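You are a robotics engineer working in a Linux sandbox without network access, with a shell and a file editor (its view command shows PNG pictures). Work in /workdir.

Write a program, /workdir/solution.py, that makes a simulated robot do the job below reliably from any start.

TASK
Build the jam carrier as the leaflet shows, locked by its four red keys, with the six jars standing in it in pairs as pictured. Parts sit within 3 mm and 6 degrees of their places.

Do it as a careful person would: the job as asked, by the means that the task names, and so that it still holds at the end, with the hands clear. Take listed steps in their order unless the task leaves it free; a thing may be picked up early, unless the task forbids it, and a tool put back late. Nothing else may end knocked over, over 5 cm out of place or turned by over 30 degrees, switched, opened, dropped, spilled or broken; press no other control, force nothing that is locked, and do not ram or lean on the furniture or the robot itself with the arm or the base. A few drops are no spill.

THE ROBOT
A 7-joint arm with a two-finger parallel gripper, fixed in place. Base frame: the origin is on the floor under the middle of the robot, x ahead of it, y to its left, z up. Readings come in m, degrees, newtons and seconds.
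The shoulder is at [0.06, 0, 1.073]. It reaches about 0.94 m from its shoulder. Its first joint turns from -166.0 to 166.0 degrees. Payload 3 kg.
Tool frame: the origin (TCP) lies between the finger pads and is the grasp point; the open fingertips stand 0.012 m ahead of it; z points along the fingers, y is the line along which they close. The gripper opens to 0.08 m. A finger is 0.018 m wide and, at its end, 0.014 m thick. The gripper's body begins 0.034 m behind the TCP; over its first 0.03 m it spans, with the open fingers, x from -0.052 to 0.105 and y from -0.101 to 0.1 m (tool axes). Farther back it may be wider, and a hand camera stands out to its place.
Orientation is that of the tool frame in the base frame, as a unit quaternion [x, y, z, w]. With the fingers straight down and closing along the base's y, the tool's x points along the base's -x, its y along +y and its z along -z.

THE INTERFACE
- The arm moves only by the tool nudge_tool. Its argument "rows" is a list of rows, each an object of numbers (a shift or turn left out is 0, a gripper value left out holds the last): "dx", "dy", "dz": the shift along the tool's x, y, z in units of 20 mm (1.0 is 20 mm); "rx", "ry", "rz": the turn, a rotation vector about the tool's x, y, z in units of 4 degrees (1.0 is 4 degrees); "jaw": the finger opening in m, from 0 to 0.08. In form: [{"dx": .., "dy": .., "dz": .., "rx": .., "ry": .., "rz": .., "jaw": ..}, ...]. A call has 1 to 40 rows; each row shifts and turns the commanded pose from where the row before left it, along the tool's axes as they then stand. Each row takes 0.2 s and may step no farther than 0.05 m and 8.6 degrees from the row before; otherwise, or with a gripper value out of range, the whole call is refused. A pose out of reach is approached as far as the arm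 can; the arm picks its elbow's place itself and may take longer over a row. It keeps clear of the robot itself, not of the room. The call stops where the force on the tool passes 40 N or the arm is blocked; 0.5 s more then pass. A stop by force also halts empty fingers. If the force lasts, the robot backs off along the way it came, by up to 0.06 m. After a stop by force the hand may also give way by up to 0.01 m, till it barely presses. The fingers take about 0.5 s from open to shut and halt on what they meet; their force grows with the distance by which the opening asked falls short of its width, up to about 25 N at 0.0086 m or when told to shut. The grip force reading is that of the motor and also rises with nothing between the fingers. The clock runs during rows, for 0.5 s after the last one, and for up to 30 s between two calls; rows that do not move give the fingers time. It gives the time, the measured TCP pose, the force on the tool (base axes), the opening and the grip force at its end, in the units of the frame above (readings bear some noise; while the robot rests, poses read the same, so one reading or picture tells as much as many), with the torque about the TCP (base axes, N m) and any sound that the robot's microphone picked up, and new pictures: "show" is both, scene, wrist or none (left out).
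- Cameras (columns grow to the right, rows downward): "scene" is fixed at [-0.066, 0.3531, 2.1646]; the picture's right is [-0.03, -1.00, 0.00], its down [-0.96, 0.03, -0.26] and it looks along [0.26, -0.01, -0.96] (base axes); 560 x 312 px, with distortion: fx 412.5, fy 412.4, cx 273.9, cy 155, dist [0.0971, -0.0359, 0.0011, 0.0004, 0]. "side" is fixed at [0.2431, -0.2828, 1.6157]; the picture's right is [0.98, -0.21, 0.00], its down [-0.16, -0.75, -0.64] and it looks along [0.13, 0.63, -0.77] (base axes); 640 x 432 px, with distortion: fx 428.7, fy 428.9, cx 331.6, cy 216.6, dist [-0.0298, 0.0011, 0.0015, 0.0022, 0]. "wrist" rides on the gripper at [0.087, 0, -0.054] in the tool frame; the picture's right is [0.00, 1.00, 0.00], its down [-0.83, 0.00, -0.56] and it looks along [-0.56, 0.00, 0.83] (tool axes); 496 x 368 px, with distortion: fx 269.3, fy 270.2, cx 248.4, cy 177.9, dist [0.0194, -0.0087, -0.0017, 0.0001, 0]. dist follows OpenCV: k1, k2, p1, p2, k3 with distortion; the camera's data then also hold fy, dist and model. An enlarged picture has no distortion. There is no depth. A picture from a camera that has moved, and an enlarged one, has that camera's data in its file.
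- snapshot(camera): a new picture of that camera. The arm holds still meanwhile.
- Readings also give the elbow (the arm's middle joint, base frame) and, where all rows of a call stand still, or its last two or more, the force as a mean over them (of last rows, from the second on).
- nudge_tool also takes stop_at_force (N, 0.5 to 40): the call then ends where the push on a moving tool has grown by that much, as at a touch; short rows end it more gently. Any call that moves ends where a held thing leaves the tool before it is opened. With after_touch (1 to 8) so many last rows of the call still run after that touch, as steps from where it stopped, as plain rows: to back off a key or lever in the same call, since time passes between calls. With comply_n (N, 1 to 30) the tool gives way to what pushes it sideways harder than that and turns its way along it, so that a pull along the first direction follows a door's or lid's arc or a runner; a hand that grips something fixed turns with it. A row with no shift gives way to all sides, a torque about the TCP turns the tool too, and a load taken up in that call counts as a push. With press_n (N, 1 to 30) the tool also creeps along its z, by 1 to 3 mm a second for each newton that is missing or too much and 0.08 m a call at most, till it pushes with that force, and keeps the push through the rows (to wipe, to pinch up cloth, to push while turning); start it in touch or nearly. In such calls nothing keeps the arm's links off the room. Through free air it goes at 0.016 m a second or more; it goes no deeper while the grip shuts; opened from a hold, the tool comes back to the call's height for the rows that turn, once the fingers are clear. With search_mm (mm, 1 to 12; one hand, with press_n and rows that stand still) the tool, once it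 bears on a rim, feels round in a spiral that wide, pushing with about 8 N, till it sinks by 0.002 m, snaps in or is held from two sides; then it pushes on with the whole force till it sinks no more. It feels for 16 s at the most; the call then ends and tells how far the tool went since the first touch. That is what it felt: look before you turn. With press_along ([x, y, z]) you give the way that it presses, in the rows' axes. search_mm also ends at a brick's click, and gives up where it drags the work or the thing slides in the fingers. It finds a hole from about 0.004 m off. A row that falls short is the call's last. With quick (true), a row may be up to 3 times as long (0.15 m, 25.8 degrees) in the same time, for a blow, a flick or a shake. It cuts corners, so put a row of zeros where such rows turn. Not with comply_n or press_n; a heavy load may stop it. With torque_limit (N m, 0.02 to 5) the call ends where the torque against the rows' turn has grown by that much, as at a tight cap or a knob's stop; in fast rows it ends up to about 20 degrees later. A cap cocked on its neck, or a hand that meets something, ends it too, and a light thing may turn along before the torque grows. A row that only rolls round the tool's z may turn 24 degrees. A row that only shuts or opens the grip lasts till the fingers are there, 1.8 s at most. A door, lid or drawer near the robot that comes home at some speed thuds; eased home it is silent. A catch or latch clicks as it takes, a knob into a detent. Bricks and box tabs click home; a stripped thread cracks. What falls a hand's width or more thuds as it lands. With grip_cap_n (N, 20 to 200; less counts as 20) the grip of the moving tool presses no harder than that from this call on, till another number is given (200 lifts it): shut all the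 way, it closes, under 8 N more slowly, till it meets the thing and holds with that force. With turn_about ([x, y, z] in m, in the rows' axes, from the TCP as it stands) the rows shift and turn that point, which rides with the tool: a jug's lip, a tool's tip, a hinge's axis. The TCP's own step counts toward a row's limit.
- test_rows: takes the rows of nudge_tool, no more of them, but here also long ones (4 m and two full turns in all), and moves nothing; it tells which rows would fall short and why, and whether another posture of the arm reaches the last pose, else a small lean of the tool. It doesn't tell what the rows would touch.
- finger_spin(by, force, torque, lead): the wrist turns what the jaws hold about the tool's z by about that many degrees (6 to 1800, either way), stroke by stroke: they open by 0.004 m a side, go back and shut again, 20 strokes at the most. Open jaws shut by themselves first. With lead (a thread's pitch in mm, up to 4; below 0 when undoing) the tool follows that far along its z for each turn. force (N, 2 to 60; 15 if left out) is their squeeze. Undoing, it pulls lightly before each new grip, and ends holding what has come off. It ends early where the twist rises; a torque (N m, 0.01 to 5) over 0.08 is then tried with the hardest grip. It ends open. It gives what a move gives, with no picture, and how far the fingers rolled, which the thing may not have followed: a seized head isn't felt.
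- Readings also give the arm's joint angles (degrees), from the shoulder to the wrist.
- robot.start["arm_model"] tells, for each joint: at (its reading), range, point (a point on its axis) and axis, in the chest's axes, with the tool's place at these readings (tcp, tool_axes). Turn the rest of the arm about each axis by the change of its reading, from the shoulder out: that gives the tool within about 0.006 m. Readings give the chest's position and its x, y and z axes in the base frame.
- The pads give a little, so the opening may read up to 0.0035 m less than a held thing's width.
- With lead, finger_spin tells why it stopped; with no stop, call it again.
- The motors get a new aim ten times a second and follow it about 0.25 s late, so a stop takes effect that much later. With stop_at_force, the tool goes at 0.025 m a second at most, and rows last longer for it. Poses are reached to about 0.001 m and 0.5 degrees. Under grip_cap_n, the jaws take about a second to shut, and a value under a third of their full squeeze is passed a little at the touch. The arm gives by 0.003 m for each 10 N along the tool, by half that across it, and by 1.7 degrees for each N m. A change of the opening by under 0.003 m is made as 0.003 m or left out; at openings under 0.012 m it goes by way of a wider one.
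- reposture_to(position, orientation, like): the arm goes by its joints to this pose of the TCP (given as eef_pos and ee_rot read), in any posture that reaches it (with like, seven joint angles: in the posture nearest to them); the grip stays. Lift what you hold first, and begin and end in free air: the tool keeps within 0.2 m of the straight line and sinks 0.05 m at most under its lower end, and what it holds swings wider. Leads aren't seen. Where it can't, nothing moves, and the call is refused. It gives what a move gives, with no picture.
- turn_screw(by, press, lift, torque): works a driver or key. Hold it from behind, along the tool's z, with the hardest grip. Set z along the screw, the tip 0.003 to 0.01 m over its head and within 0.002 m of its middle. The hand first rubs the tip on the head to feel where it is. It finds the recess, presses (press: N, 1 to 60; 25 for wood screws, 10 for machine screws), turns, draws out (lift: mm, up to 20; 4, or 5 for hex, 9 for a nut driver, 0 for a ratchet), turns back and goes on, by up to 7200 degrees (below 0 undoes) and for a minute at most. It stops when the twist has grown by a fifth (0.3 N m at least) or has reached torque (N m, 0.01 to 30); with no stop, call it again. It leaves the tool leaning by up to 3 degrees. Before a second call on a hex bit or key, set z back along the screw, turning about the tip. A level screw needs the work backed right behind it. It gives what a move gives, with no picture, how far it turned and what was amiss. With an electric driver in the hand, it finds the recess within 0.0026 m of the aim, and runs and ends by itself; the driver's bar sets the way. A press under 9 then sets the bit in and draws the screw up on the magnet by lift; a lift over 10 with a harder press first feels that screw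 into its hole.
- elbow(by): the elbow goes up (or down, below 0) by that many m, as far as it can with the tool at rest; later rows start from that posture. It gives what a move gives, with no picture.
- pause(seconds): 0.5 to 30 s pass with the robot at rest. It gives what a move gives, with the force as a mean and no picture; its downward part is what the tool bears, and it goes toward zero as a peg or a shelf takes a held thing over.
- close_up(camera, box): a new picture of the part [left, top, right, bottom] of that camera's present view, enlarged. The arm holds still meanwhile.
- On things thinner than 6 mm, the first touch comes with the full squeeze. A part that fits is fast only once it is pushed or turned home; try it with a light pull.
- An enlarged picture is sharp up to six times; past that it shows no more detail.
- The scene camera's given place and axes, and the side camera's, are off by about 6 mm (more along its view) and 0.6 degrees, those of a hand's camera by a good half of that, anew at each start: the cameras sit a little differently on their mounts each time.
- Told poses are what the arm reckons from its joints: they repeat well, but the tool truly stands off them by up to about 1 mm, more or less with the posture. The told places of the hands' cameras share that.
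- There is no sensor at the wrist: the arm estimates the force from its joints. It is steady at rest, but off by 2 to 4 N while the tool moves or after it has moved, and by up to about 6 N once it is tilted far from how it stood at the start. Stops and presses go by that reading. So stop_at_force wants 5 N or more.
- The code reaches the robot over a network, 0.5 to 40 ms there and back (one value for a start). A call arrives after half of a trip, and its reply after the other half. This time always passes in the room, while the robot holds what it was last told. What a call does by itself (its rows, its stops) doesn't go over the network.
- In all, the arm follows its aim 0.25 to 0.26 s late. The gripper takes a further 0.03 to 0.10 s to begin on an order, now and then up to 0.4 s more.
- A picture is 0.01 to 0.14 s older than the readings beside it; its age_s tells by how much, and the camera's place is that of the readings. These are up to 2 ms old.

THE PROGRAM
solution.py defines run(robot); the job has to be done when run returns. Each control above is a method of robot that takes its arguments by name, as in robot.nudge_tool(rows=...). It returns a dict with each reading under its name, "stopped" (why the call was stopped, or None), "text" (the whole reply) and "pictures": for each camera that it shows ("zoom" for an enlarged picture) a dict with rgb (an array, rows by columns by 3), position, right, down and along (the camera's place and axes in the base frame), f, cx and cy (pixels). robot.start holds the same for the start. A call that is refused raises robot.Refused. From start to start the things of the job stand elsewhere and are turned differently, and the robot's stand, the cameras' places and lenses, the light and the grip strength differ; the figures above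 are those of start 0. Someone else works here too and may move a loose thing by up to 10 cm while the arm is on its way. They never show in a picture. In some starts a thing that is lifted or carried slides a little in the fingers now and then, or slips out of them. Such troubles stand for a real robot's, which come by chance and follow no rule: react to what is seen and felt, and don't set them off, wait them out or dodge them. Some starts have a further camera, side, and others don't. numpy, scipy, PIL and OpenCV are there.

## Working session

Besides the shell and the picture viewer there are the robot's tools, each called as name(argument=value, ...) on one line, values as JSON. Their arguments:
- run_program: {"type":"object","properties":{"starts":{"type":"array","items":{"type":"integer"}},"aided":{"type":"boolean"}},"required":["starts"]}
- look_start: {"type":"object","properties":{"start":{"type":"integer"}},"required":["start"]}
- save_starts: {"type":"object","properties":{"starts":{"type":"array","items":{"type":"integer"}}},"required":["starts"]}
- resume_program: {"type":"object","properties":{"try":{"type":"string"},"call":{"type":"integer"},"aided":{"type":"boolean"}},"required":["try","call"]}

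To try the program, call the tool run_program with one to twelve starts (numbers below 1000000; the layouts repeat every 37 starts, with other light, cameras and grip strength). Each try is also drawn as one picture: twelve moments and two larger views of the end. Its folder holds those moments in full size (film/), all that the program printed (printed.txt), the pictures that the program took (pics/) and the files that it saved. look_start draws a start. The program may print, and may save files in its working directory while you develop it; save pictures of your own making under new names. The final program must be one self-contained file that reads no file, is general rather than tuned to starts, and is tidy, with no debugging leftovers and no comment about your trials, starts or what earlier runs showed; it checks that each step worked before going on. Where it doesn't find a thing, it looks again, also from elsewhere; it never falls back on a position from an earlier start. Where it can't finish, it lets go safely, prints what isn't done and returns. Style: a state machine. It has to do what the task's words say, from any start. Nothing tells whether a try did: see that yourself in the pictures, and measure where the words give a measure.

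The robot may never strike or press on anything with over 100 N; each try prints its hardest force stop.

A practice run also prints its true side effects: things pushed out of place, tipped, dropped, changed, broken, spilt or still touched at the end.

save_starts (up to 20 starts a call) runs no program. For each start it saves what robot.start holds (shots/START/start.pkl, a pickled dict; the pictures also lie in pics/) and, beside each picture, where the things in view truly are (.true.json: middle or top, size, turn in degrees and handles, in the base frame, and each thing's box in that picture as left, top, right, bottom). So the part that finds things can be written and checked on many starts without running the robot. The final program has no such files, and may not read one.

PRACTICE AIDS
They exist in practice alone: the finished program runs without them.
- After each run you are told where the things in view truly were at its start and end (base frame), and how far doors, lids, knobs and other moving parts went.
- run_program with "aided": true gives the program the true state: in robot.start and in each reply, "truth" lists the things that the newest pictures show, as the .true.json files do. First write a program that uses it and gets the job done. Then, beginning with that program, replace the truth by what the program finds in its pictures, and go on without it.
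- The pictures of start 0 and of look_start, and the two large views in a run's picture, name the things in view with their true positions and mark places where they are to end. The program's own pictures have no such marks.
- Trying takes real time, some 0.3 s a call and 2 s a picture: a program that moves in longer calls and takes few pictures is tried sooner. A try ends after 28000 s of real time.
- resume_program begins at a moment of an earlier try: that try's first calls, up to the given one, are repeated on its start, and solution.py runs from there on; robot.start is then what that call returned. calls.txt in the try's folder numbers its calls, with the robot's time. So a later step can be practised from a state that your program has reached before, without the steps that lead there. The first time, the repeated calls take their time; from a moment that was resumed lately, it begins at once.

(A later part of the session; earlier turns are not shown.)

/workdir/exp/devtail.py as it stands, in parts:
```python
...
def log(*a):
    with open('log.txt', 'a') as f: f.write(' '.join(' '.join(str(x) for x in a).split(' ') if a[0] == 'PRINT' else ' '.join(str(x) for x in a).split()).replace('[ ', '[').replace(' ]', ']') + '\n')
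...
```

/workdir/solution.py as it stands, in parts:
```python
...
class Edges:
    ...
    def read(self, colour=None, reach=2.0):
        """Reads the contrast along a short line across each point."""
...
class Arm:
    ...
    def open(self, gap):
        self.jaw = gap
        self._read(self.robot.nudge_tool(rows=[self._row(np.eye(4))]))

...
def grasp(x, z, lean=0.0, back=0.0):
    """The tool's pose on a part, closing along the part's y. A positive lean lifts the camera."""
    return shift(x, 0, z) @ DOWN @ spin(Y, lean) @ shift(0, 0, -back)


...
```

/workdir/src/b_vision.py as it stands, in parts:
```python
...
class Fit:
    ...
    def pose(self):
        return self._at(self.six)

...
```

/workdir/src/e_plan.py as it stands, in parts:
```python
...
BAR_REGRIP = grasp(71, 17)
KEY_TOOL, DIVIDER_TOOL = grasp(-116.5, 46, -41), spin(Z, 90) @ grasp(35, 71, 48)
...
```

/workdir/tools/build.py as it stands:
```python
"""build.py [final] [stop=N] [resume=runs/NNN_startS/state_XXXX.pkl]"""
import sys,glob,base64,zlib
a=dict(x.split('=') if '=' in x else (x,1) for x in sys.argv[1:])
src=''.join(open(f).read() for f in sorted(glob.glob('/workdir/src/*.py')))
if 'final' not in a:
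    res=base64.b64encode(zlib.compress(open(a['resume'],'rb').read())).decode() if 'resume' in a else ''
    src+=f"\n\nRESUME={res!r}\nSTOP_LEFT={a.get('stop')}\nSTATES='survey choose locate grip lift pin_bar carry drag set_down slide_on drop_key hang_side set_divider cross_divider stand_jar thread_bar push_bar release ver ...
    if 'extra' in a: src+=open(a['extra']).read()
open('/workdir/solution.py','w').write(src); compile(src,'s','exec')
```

run_program(starts=[3,6,1,2])

```text
start 3: the program crashed; ended at 0 s after 0 calls; force stops 0; side effects: none; picture: runs/015_start3/film.png
truly, at the start (base frame, m): carrier floor middle [0.624, -0.004, 0.752], turned 155.0 degrees; carrier end middle [0.736, 0.245, 0.827], turned -90.0 degrees; carrier side middle [0.517, 0.258, 0.771], turned -91.0 degrees; short divider middle [0.438, 0.331, 0.766], turned -91.0 degrees; carrier end middle [0.786, 0.246, 0.827], turned -90.0 degrees; carrier side middle [0.557, 0.258, 0.771], turned -91.0 degrees; short divider middle [0.435, 0.189, 0.766], turned -91.0 degrees; long divider middle [0.477, 0.259, 0.769], turned -91.0 degrees; handle bar middle [0.417, -0.08, 0.748], turned -92.0 degrees; wooden key middle [0.44, -0.275, 0.763], turned -90.0 degrees; wooden key middle [0.54, -0.197, 0.759], turned 30.0 degrees; wooden key middle [0.486, -0.487, 0.759], turned -126.0 degrees; wooden key middle [0.534, -0.575, 0.759], turned -164.0 degrees; damson jam jar middle [0.73, -0.345, 0.777], turned 177.0 degrees; damson jam jar middle [0.507, -0.255, 0.777], turned 169.0 degrees; quince jam jar middle [0.557, -0.497, 0.777], turned -127.0 degrees
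truly, at the end (base frame, m): carrier floor middle [0.624, -0.004, 0.752], turned 155.0 degrees; carrier end middle [0.736, 0.245, 0.827], turned -90.0 degrees; carrier side middle [0.517, 0.258, 0.771], turned -91.0 degrees; short divider middle [0.438, 0.331, 0.766], turned -91.0 degrees; carrier end middle [0.786, 0.246, 0.827], turned -90.0 degrees; carrier side middle [0.557, 0.258, 0.771], turned -91.0 degrees; short divider middle [0.435, 0.189, 0.766], turned -91.0 degrees; long divider middle [0.477, 0.259, 0.769], turned -91.0 degrees; handle bar middle [0.417, -0.08, 0.748], turned -92.0 degrees; wooden key middle [0.44, -0.275, 0.763], turned -90.0 degrees; wooden key middle [0.54, -0.197, 0.759], turned 30.0 degrees; wooden key middle [0.486, -0.487, 0.759], turned -126.0 degrees; wooden key middle [0.534, -0.575, 0.759], turned -164.0 degrees; damson jam jar middle [0.73, -0.345, 0.777], turned 177.0 degrees; damson jam jar middle [0.507, -0.255, 0.777], turned 169.0 degrees; quince jam jar middle [0.557, -0.497, 0.777], turned -127.0 degrees
Traceback (most recent call last):
  File "solution.py", line 1268
    tools = [T @ end @ tool for tool in (BAR_REGRIP = grasp(71, 17)
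                                         ^^^^^^^^^^^^^^^^^^^^^^^^^^
SyntaxError: invalid syntax. Maybe you meant '==' or ':=' instead of '='?

start 6: the program crashed; ended at 0 s after 0 calls; force stops 0; side effects: none; picture: runs/015_start6/film.png
truly, at the start (base frame, m): carrier floor middle [0.304, 0.483, 0.752], turned -42.0 degrees; carrier end middle [0.174, 0.718, 0.827], turned -27.0 degrees; carrier side middle [0.02, 0.598, 0.771], turned -49.0 degrees; short divider middle [-0.087, 0.6, 0.766], turned -49.0 degrees; carrier end middle [0.197, 0.763, 0.827], turned -27.0 degrees; carrier side middle [0.05, 0.624, 0.771], turned -49.0 degrees; short divider middle [0.006, 0.492, 0.766], turned -49.0 degrees; long divider middle [-0.01, 0.572, 0.769], turned -49.0 degrees; handle bar middle [0.216, 0.359, 0.748], turned 115.0 degrees; wooden key middle [0.397, 0.246, 0.762], turned -53.0 degrees; wooden key middle [0.485, 0.224, 0.759], turned 30.0 degrees; wooden key middle [0.448, 0.132, 0.763], turned -53.0 degrees; wooden key middle [0.642, 0.105, 0.759], turned 80.0 degrees; damson jam jar middle [0.72, 0.401, 0.777], turned -89.0 degrees; damson jam jar middle [0.494, 0.338, 0.777], turned 84.0 degrees; quince jam jar middle [0.673, 0.28, 0.777], turned 116.0 degrees
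truly, at the end (base frame, m): carrier floor middle [0.304, 0.483, 0.752], turned -42.0 degrees; carrier end middle [0.174, 0.718, 0.827], turned -27.0 degrees; carrier side middle [0.02, 0.598, 0.771], turned -49.0 degrees; short divider middle [-0.087, 0.6, 0.766], turned -49.0 degrees; carrier end middle [0.197, 0.763, 0.827], turned -27.0 degrees; carrier side middle [0.05, 0.624, 0.771], turned -49.0 degrees; short divider middle [0.006, 0.492, 0.766], turned -49.0 degrees; long divider middle [-0.01, 0.572, 0.769], turned -49.0 degrees; handle bar middle [0.216, 0.359, 0.748], turned 115.0 degrees; wooden key middle [0.397, 0.246, 0.762], turned -53.0 degrees; wooden key middle [0.485, 0.224, 0.759], turned 30.0 degrees; wooden key middle [0.448, 0.132, 0.763], turned -53.0 degrees; wooden key middle [0.642, 0.105, 0.759], turned 80.0 degrees; damson jam jar middle [0.72, 0.401, 0.777], turned -89.0 degrees; damson jam jar middle [0.494, 0.338, 0.777], turned 84.0 degrees; quince jam jar middle [0.673, 0.28, 0.777], turned 116.0 degrees
Traceback (most recent call last):
  File "solution.py", line 1268
    tools = [T @ end @ tool for tool in (BAR_REGRIP = grasp(71, 17)
                                         ^^^^^^^^^^^^^^^^^^^^^^^^^^
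SyntaxError: invalid syntax. Maybe you meant '==' or ':=' instead of '='?

start 1: the program crashed; ended at 0 s after 0 calls; force stops 0; side effects: none; picture: runs/015_start1/film.png
truly, at the start (base frame, m): carrier floor middle [0.364, 0.428, 0.752], turned -38.0 degrees; carrier end middle [0.329, 0.677, 0.827], turned -42.0 degrees; carrier side middle [0.13, 0.69, 0.771], turned -46.0 degrees; short divider middle [0.023, 0.685, 0.766], turned -46.0 degrees; carrier end middle [0.362, 0.715, 0.827], turned -42.0 degrees; carrier side middle [0.159, 0.717, 0.771], turned -46.0 degrees; short divider middle [0.122, 0.583, 0.766], turned -46.0 degrees; long divider middle [0.102, 0.662, 0.769], turned -46.0 degrees; handle bar middle [0.653, 0.524, 0.748], turned -51.0 degrees; wooden key middle [0.504, 0.215, 0.763], turned -50.0 degrees; wooden key middle [0.614, 0.234, 0.759], turned -150.0 degrees; wooden key middle [0.569, 0.139, 0.763], turned -50.0 degrees; wooden key middle [0.602, 0.101, 0.763], turned -50.0 degrees; damson jam jar middle [0.843, 0.406, 0.777], turned 149.0 degrees; damson jam jar middle [0.562, 0.478, 0.777], turned -145.0 degrees; quince jam jar middle [0.762, 0.252, 0.777], turned -162.0 degrees
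truly, at the end (base frame, m): carrier floor middle [0.364, 0.428, 0.752], turned -38.0 degrees; carrier end middle [0.329, 0.677, 0.827], turned -42.0 degrees; carrier side middle [0.13, 0.69, 0.771], turned -46.0 degrees; short divider middle [0.023, 0.685, 0.766], turned -46.0 degrees; carrier end middle [0.362, 0.715, 0.827], turned -42.0 degrees; carrier side middle [0.159, 0.717, 0.771], turned -46.0 degrees; short divider middle [0.122, 0.583, 0.766], turned -46.0 degrees; long divider middle [0.102, 0.662, 0.769], turned -46.0 degrees; handle bar middle [0.653, 0.524, 0.748], turned -51.0 degrees; wooden key middle [0.504, 0.215, 0.763], turned -50.0 degrees; wooden key middle [0.614, 0.234, 0.759], turned -150.0 degrees; wooden key middle [0.569, 0.139, 0.763], turned -50.0 degrees; wooden key middle [0.602, 0.101, 0.763], turned -50.0 degrees; damson jam jar middle [0.843, 0.406, 0.777], turned 149.0 degrees; damson jam jar middle [0.562, 0.478, 0.777], turned -145.0 degrees; quince jam jar middle [0.762, 0.252, 0.777], turned -162.0 degrees
Traceback (most recent call last):
  File "solution.py", line 1268
    tools = [T @ end @ tool for tool in (BAR_REGRIP = grasp(71, 17)
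                                         ^^^^^^^^^^^^^^^^^^^^^^^^^^
SyntaxError: invalid syntax. Maybe you meant '==' or ':=' instead of '='?

start 2: the program crashed; ended at 0 s after 0 calls; force stops 0; side effects: none; picture: runs/015_start2/film.png
truly, at the start (base frame, m): carrier floor middle [0.511, -0.33, 0.752], turned -57.0 degrees; carrier end middle [0.715, -0.249, 0.827], turned -124.0 degrees; carrier side middle [0.645, -0.079, 0.771], turned -140.0 degrees; short divider middle [0.649, 0.027, 0.766], turned -140.0 degrees; carrier end middle [0.756, -0.278, 0.827], turned -124.0 degrees; carrier side middle [0.671, -0.11, 0.771], turned -140.0 degrees; short divider middle [0.539, -0.063, 0.766], turned -140.0 degrees; long divider middle [0.62, -0.049, 0.769], turned -140.0 degrees; handle bar middle [0.285, -0.278, 0.748], turned -141.0 degrees; wooden key middle [0.305, -0.487, 0.759], turned -108.0 degrees; wooden key middle [0.277, -0.383, 0.759], turned -158.0 degrees; wooden key middle [0.073, -0.484, 0.759], turned 61.0 degrees; wooden key middle [0.127, -0.573, 0.748], turned 76.0 degrees; damson jam jar middle [0.419, -0.662, 0.777], turned 123.0 degrees; damson jam jar middle [0.382, -0.409, 0.777], turned -57.0 degrees; quince jam jar middle [0.264, -0.669, 0.777], turned -104.0 degrees
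truly, at the end (base frame, m): carrier floor middle [0.511, -0.33, 0.752], turned -57.0 degrees; carrier end middle [0.715, -0.249, 0.827], turned -124.0 degrees; carrier side middle [0.645, -0.079, 0.771], turned -140.0 degrees; short divider middle [0.649, 0.027, 0.766], turned -140.0 degrees; carrier end middle [0.756, -0.278, 0.827], turned -124.0 degrees; carrier side middle [0.671, -0.11, 0.771], turned -140.0 degrees; short divider middle [0.539, -0.063, 0.766], turned -140.0 degrees; long divider middle [0.62, -0.049, 0.769], turned -140.0 degrees; handle bar middle [0.285, -0.278, 0.748], turned -141.0 degrees; wooden key middle [0.305, -0.487, 0.759], turned -108.0 degrees; wooden key middle [0.277, -0.383, 0.759], turned -158.0 degrees; wooden key middle [0.073, -0.484, 0.759], turned 61.0 degrees; wooden key middle [0.127, -0.573, 0.748], turned 76.0 degrees; damson jam jar middle [0.419, -0.662, 0.777], turned 123.0 degrees; damson jam jar middle [0.382, -0.409, 0.777], turned -57.0 degrees; quince jam jar middle [0.264, -0.669, 0.777], turned -104.0 degrees
Traceback (most recent call last):
  File "solution.py", line 1268
    tools = [T @ end @ tool for tool in (BAR_REGRIP = grasp(71, 17)
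                                         ^^^^^^^^^^^^^^^^^^^^^^^^^^
SyntaxError: invalid syntax. Maybe you meant '==' or ':=' instead of '='?
```

```bash
cd /workdir; python - <<'E'
s=open('src/e_plan.py').read()
s=s.replace("in (BAR_REGRIP = grasp(71, 17)\nKEY_TOOL","in (KEY_TOOL")
open('src/e_plan.py','w').write(s)
E
python tools/build.py && python -c "
import runpy; runpy.run_path('solution.py')" && echo ok; grep -n BAR_REGRIP src/*.py; python tools/plantest.py 6 2>&1 | tail -3; cat tools/plantest.py
```

```text
ok
src/e_plan.py:12:BAR_REGRIP = grasp(71, 17)
src/e_plan.py:113:            return Move(bar, UPRIGHT, BAR_REGRIP, entry, step.method, step, seat)
    for s in eval(sys.argv[1]):
             ~~~~^^^^^^^^^^^^^
TypeError: 'int' object is not iterable
import sys; sys.path.insert(0,'/workdir/tools')
from dev import *
ims=[]; verbose=len(sys.argv)>2
for s in eval(sys.argv[1]):
    world=world7(s); K=Kinematics(load(f'/workdir/shots/{s}/start.pkl')); P=Planner(world,K); steps=leaflet_steps(); drag=True; line=f'{s}: '; t0=time.time()
    tool=shift(*world.floor.pose[:3,3]*(0.8,0.8,0)+1100*Z)@spin(Z,heading(world.floor.pose[:3,3]))@DOWN; extra=[]
    for n in range(40):
        if not steps: break
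        t=time.time(); m=P.next_move(steps[0],drag)
        if m is None: line+=f' FAIL({steps[0].kind.name})'; steps.pop(0); continue
        th=m.thing; pick=th.pose@m.turn@m.hold; entry=m.entry if m.step is None else world.floor.pose@m.entry; place=entry@m.hold
        r1=P.route(tool,K.solve([tool])[0][0],shifted(pick,HOVER*Z),th.kind.jaw,world.obstacles())
        r2=[1] if m.method=='drag' else P.route(shifted(pick,HOVER*Z),K.solve([shifted(pick,HOVER*Z)])[0][0],shifted(place,HOVER*Z),th.kind.width,world.obstacles(th),(th.shape,inv(m.hold)))
        h=m.hold; lean=np.degrees(np.arccos(np.clip(-h[2,2],-1,1)))
        if m.step is None: line+=f' [{m.method} {th.kind.name} {lean:.0f}]'
        elif lean>1 and m.method not in('drop_key','cross_divider') or verbose: line+=f' {th.kind.name}@{lean:.0f}'
        else: line+='.'
        if r1 is None: line+='!R1'
        if r2 is None: line+='!R2'
        if verbose: print(m.method,th.kind.name,np.round(six_of(inv(DOWN)@pose(h[:3,:3]))[3:]),np.round(h[:3,3]),'t %.1f'%(time.time()-t),np.round(K.solve([pick,place])[1]),'clear %.1f'%world.obstacles(th).clearance(place,th.kind.width+5))
        if m.method=='drag': world.place_carrier(m.entry); drag=False
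        elif m.step is None: th.pose=m.entry; extra.append((th.shape,th.pose))
        else: th.seat=m.seat; th.pose=world.floor.pose@m.seat; steps.pop(0); drag=False
        tool=shifted(th.pose@m.hold,HOVER*Z)
    print(line,'t %.0f'%(time.time()-t0),flush=True)
    w=world7(s); ims.append(plot(w,extra+[(FLOOR,world.floor.pose)]))
mont(ims,'/workdir/pics/m.png',4,labels=[str(s) for s in eval(sys.argv[1])])
```

run_program(starts=[3,6,1])

```text
start 3: the program ran to its end; ended at 242 s after 182 calls; force stops 0; side effects: jc end is still touched; picture: runs/016_start3/film.png
truly, at the start (base frame, m): carrier floor middle [0.624, -0.004, 0.752], turned 155.0 degrees; carrier end middle [0.736, 0.245, 0.827], turned -90.0 degrees; carrier side middle [0.517, 0.258, 0.771], turned -91.0 degrees; short divider middle [0.438, 0.331, 0.766], turned -91.0 degrees; carrier end middle [0.786, 0.246, 0.827], turned -90.0 degrees; carrier side middle [0.557, 0.258, 0.771], turned -91.0 degrees; short divider middle [0.435, 0.189, 0.766], turned -91.0 degrees; long divider middle [0.477, 0.259, 0.769], turned -91.0 degrees; handle bar middle [0.417, -0.08, 0.748], turned -92.0 degrees; wooden key middle [0.44, -0.275, 0.763], turned -90.0 degrees; wooden key middle [0.54, -0.197, 0.759], turned 30.0 degrees; wooden key middle [0.486, -0.487, 0.759], turned -126.0 degrees; wooden key middle [0.534, -0.575, 0.759], turned -164.0 degrees; damson jam jar middle [0.73, -0.345, 0.777], turned 177.0 degrees; damson jam jar middle [0.507, -0.255, 0.777], turned 169.0 degrees; quince jam jar middle [0.557, -0.497, 0.777], turned -127.0 degrees
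truly, at the end (base frame, m): carrier floor middle [0.696, -0.079, 0.752], turned 111.0 degrees; carrier end middle [0.652, 0.039, 0.82], turned -160.0 degrees; carrier side middle [0.517, 0.258, 0.771], turned -91.0 degrees; short divider middle [0.438, 0.331, 0.766], turned -91.0 degrees; carrier end middle [0.784, 0.245, 0.827], turned -90.0 degrees; carrier side middle [0.557, 0.258, 0.771], turned -91.0 degrees; short divider middle [0.435, 0.189, 0.766], turned -91.0 degrees; long divider middle [0.477, 0.259, 0.769], turned -91.0 degrees; handle bar middle [0.417, -0.08, 0.748], turned -92.0 degrees; wooden key middle [0.44, -0.275, 0.763], turned -90.0 degrees; wooden key middle [0.54, -0.197, 0.759], turned 30.0 degrees; wooden key middle [0.486, -0.487, 0.759], turned -126.0 degrees; wooden key middle [0.534, -0.575, 0.759], turned -164.0 degrees; damson jam jar middle [0.73, -0.345, 0.777], turned 177.0 degrees; damson jam jar middle [0.507, -0.255, 0.777], turned 169.0 degrees; quince jam jar middle [0.557, -0.497, 0.777], turned -127.0 degrees
Stopped because the end does not go in. Not done: end, end, key, key, side, side, long divider, short divider, short divider, quince jar, quince jar, damson jar, damson jar, tomato jar, tomato jar, bar, bar, key, key
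steps left 19 troubles 8

start 6: the program ran to its end; ended at 717 s after 447 calls; force stops 0; side effects: none; picture: runs/016_start6/film.png
truly, at the start (base frame, m): carrier floor middle [0.304, 0.483, 0.752], turned -42.0 degrees; carrier end middle [0.174, 0.718, 0.827], turned -27.0 degrees; carrier side middle [0.02, 0.598, 0.771], turned -49.0 degrees; short divider middle [-0.087, 0.6, 0.766], turned -49.0 degrees; carrier end middle [0.197, 0.763, 0.827], turned -27.0 degrees; carrier side middle [0.05, 0.624, 0.771], turned -49.0 degrees; short divider middle [0.006, 0.492, 0.766], turned -49.0 degrees; long divider middle [-0.01, 0.572, 0.769], turned -49.0 degrees; handle bar middle [0.216, 0.359, 0.748], turned 115.0 degrees; wooden key middle [0.397, 0.246, 0.762], turned -53.0 degrees; wooden key middle [0.485, 0.224, 0.759], turned 30.0 degrees; wooden key middle [0.448, 0.132, 0.763], turned -53.0 degrees; wooden key middle [0.642, 0.105, 0.759], turned 80.0 degrees; damson jam jar middle [0.72, 0.401, 0.777], turned -89.0 degrees; damson jam jar middle [0.494, 0.338, 0.777], turned 84.0 degrees; quince jam jar middle [0.673, 0.28, 0.777], turned 116.0 degrees
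truly, at the end (base frame, m): carrier floor middle [0.36, 0.539, 0.752], turned -32.0 degrees; carrier end middle [0.441, 0.489, 0.819], turned 58.0 degrees; carrier side middle [0.326, 0.484, 0.787], turned -32.0 degrees; short divider middle [0.386, 0.523, 0.782], turned -121.0 degrees; carrier end middle [0.279, 0.589, 0.819], turned -122.0 degrees; carrier side middle [0.394, 0.594, 0.787], turned -32.0 degrees; short divider middle [0.333, 0.556, 0.782], turned -127.0 degrees; long divider middle [0.359, 0.539, 0.779], turned 148.0 degrees; handle bar middle [0.216, 0.359, 0.748], turned 115.0 degrees; wooden key middle [0.397, 0.247, 0.762], turned -53.0 degrees; wooden key middle [0.485, 0.224, 0.759], turned 30.0 degrees; wooden key middle [0.268, 0.596, 0.763], turned 149.0 degrees; wooden key middle [0.453, 0.482, 0.763], turned 147.0 degrees; damson jam jar middle [0.72, 0.401, 0.777], turned -89.0 degrees; damson jam jar middle [0.494, 0.338, 0.777], turned 84.0 degrees; quince jam jar middle [0.337, 0.513, 0.801], turned 111.0 degrees
Stopped because no way is found to bring the quince jar to its place. Not done: quince jar, damson jar, damson jar, tomato jar, tomato jar, bar, bar, key, key
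steps left 9 troubles 8

start 1: the program ran to its end; ended at 467 s after 347 calls; force stops 8, the hardest at 46 N; side effects: jc key is still touched; picture: runs/016_start1/film.png
truly, at the start (base frame, m): carrier floor middle [0.364, 0.428, 0.752], turned -38.0 degrees; carrier end middle [0.329, 0.677, 0.827], turned -42.0 degrees; carrier side middle [0.13, 0.69, 0.771], turned -46.0 degrees; short divider middle [0.023, 0.685, 0.766], turned -46.0 degrees; carrier end middle [0.362, 0.715, 0.827], turned -42.0 degrees; carrier side middle [0.159, 0.717, 0.771], turned -46.0 degrees; short divider middle [0.122, 0.583, 0.766], turned -46.0 degrees; long divider middle [0.102, 0.662, 0.769], turned -46.0 degrees; handle bar middle [0.653, 0.524, 0.748], turned -51.0 degrees; wooden key middle [0.504, 0.215, 0.763], turned -50.0 degrees; wooden key middle [0.614, 0.234, 0.759], turned -150.0 degrees; wooden key middle [0.569, 0.139, 0.763], turned -50.0 degrees; wooden key middle [0.602, 0.101, 0.763], turned -50.0 degrees; damson jam jar middle [0.843, 0.406, 0.777], turned 149.0 degrees; damson jam jar middle [0.562, 0.478, 0.777], turned -145.0 degrees; quince jam jar middle [0.762, 0.252, 0.777], turned -162.0 degrees
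truly, at the end (base frame, m): carrier floor middle [0.445, 0.418, 0.752], turned -39.0 degrees; carrier end middle [0.519, 0.356, 0.819], turned -129.0 degrees; carrier side middle [0.13, 0.69, 0.771], turned -46.0 degrees; short divider middle [0.023, 0.685, 0.766], turned -46.0 degrees; carrier end middle [0.372, 0.478, 0.82], turned -130.0 degrees; carrier side middle [0.159, 0.717, 0.771], turned -46.0 degrees; short divider middle [0.122, 0.583, 0.766], turned -46.0 degrees; long divider middle [0.102, 0.662, 0.769], turned -46.0 degrees; handle bar middle [0.653, 0.524, 0.748], turned -51.0 degrees; wooden key middle [0.529, 0.349, 0.763], turned 141.0 degrees; wooden key middle [0.614, 0.234, 0.759], turned -150.0 degrees; wooden key middle [0.354, 0.495, 0.8], turned -39.0 degrees; wooden key middle [0.361, 0.487, 0.763], turned -41.0 degrees; damson jam jar middle [0.843, 0.406, 0.777], turned 149.0 degrees; damson jam jar middle [0.499, 0.565, 0.777], turned -136.0 degrees; quince jam jar middle [0.762, 0.252, 0.777], turned -162.0 degrees
Stopped because the hand did not get through: stopped in row 5: the force on the tool passed its limit at 43 N (the readings are from after the stop); the commanded pose is now the measured one. Not done: key, side, side, long divider, short divider, short divider, quince jar, quince jar, damson jar, damson jar, tomato jar, tomato jar, bar, bar, key, key
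steps left 16 troubles 8
```

```bash
cd /workdir; cat > tools/brief.sh <<'E'
#!/bin/bash
# brief.sh RUNDIR : troubles, results, stops
grep -E "TROUBLE|RESULT|STOP|REFUSED|SOUND|PRINT|expect|== choose" $1/log.txt | sed 's/ q \[.*//; s/the commanded pose.*//; s/the force on the tool/F/' | cut -c1-${2:-150}
E
chmod +x tools/brief.sh; awk '/== slide_on/{n++} n==1' runs/016_start3/log.txt | cut -c1-170 | head -30; echo; tools/brief.sh runs/016_start6 | grep -v choose | head -70
```

```text
== slide_on end call 57 t 111.2 q [5. 15. 2. 110. -1. 56. -7.]
fit see_held END [24] six [-0.2 -0.1 -0.5 -0.1 0.3 -0.] sup 0.04 n 208
fit see_held END [24] six [-6.4 -0. 1.8 0. 0.7 -0.] sup 0.05 n 192
fit see_held END [24] six [2.8 0. 18.4 -0. -8.5 0.] sup 0.06 n 170
fit see_carrier group [24] six [1.4 -6.7 1.7 0.1 -0.1 -0.1] sup 0.62 n 242
move go True err [-0.5 0.2 -0.1] ang 0.18 F [1.4 -0.6 -0.5] gap 9.6 part-seat [-47.5 0.4 -1.1 0.1 0. 0.2]
fit see_held END [25] six [0.2 0. -0.5 -0.1 0. 0.] sup 0.05 n 211
fit see_held END [25] six [2.7 0. 4.7 -0. -1.1 0.] sup 0.07 n 196
fit see_held END [25] six [4.2 -0. 20.6 0. -11. -0.] sup 0.08 n 169
fit see_carrier group [25] six [-1.5 -2.7 2.6 0.3 -0.1 0.1] sup 0.69 n 196
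move slide True err [-0.4 -0.3 0.5] ang 0.08 F [1.1 -0.1 0.3] gap 9.3 part-seat [-40.4 -0.3 -0.8 -0.1 -0.1 0.1]
move slide True err [-0.2 0.5 0.4] ang 0.14 F [-0.1 -0.4 1.4] gap 9.3 part-seat [-24.2 0.2 -0.9 -0.3 -0. 0.1]
fit see_held END [26] six [0.1 -0.1 -0.5 0.1 -0. -0.] sup 0.05 n 194
fit see_held END [26] six [-0. -0.1 1.4 0.1 -0. -0.] sup 0.05 n 174
fit see_held END [26] six [19. -0.1 1.4 0.2 -12.3 -0.1] sup 0.09 n 178
fit see_carrier group [26] six [1. -0. 2.3 0.3 -0.1 0.3] sup 0.68 n 206
expect 2.2 of 4.0 [-1.2 0.9 -0.6 -0.3 -0. -0.3]
move slide True err [-0.5 0.6 0.4] ang 0.39 F [-1.7 -1.1 0.1] gap 9.3 part-seat [3.5 0.9 -0.7 -0.1 -0. -0.4]
fit see_held END [27] six [-1.2 0.1 0.2 0.1 -0.6 0.] sup 0.04 n 187
fit see_held END [27] six [-4.1 -0. 2.9 0.1 1.3 -0.] sup 0.06 n 161
fit see_held END [27] six [-5.4 -0.5 8.3 0.5 11.1 -0.5] sup 0.05 n 170
fit see_carrier group [27] six [0.5 -0.3 2.8 0.2 -0.1 0.2] sup 0.64 n 218
expect 4.3 of 3.0 [3. 1.4 -1.2 -0.1 -0. -0.5]
TROUBLE the end does not go in call 69 pic 27
== recover end call 69 t 122.5 q [2. 23. 1. 114. -1. 43. -12.]
move recover True err [-0.3 0.2 -0.] ang 0.16 F [-0.5 -0.4 0.3] gap 9.3 part-seat [-47. 1.5 -1.2 -0.1 -0.2 -0.4]
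move recover True err [-0. 0.3 0.6] ang 0.11 F [1.6 -2.5 -1.1] gap 9.3 part-seat [-47.3 2. 24.4 -0.1 -0. -0.4]
== carry end call 72 t 128.3 q [5. 15. 2. 114. -1. 52. -7.]
fit see_held END [28] six [0.2 -0.1 -0.5 -0.1 -0. -0.1] sup 0.03 n 210
fit see_held END [28] six [1.3 0. 2.2 -0.1 -6.9 0.] sup 0.05 n 186

expect 1.3 of 4.0 [-0.4 0.1 0.6 0.2 0.4 -0.5]
expect 2.4 of 3.0 [-0.1 0.1 0.8 0.4 0.7 -0.1]
RESULT end True [-1.1 -0.2 0.7 -0.1 0. -0.] sup 0.73 n 216
expect 1.8 of 4.0 [0.8 -0.3 1.2 -0.4 -0.1 -0.3]
expect 2.2 of 3.0 [-0.2 0.2 0.6 -0.3 -0.6 -0.2]
RESULT end True [0.8 0.2 0.3 -0.1 0. -0.] sup 0.75 n 210
expect 0.7 of 3.0 [0.2 -0.6 -0.1 0.1 -0.1 -0.2]
RESULT key True [-0.3 0.2 -0.3 -0. -1.4 0.8] sup 0.47 n 10
expect 0.9 of 3.0 [0.1 0.3 0.8 0.2 0.3 -0.]
RESULT key True [-0.5 0.3 -0.1 0.1 -0.5 -0.2] sup 0.57 n 7
expect 1.2 of 2.5 [0. 0.2 0.8 0. -0.1 0.2]
RESULT side True [-0. -0.6 -0.5 -0.8 0. -0.1] sup 0.88 n 205
expect 0.8 of 2.5 [-0.2 0.4 0.4 0. -0.1 -0.2]
RESULT side True [0.2 0.1 -0.8 -0.3 -0.3 -0.1] sup 0.73 n 114
expect 1.7 of 2.5 [-1.5 -0.4 -0.4 0.2 0.2 0.1]
RESULT long divider True [-1.2 -0.5 -0.4 -0.5 -0.3 0.2] sup 0.80 n 102
expect 0.6 of 2.5 [0. 0.1 0.1 -0.4 -0. 0.]
RESULT short divider True [0.5 0.1 -0.8 -0.8 0. 0.] sup 0.84 n 83
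expect 0.7 of 2.5 [0. 0.3 0.3 -0.2 0.3 -0.3]
RESULT short divider True [0. -0.5 -1.4 -0.3 0.2 -0.3] sup 0.92 n 65
expect 1.3 of 4.0 [1.1 -0.3 -0. -0.1 0.1 0.2]
RESULT quince jar True [0.4 0.2 -0.9 1.5 -0.5 0.] sup 0.74 n 73
expect 0.3 of 4.0 [-0.2 -0. 0. 0. 0.1 -0.1]
RESULT quince jar False [4.2 2.5 -1.4 1. -0.3 -0.] sup 0.72 n 73
TROUBLE the quince jar is not in its place call 376 pic 118
expect 0.3 of 4.0 [0.1 -0.1 -0.2 -0.1 -0.1 -0.]
RESULT quince jar False [4.4 2.6 -1.2 1. -0.2 -0.] sup 0.73 n 73
TROUBLE the quince jar is not in its place call 420 pic 132
STOP nudge_tool stopped in row 2: the held thing left the tool; 
TROUBLE the hand did not get through: stopped in row 2: the held thing left the tool; 
TROUBLE no way is found to bring the quince jar to its place call 439 pic 137
TROUBLE no way is found to bring the quince jar to its place call 441 pic 137
TROUBLE no way is found to bring the quince jar to its place call 443 pic 137
TROUBLE no way is found to bring the quince jar to its place call 445 pic 137
TROUBLE no way is found to bring the quince jar to its place call 447 pic 137
PRINT Stopped because no way is found to bring the quince jar to its place. Not done: quince jar, damson jar, damson jar, tomato jar, tomato jar, bar,
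```

```bash
cd /workdir; ls; wc -l src/*.py
```

```text
exp
pics
runs
shots
solution.py
src
start0
tools
  284 src/a_geometry.py
  336 src/b_vision.py
  230 src/c_arm.py
  171 src/d_world.py
  315 src/e_plan.py
  517 src/f_job.py
 1853 total
```

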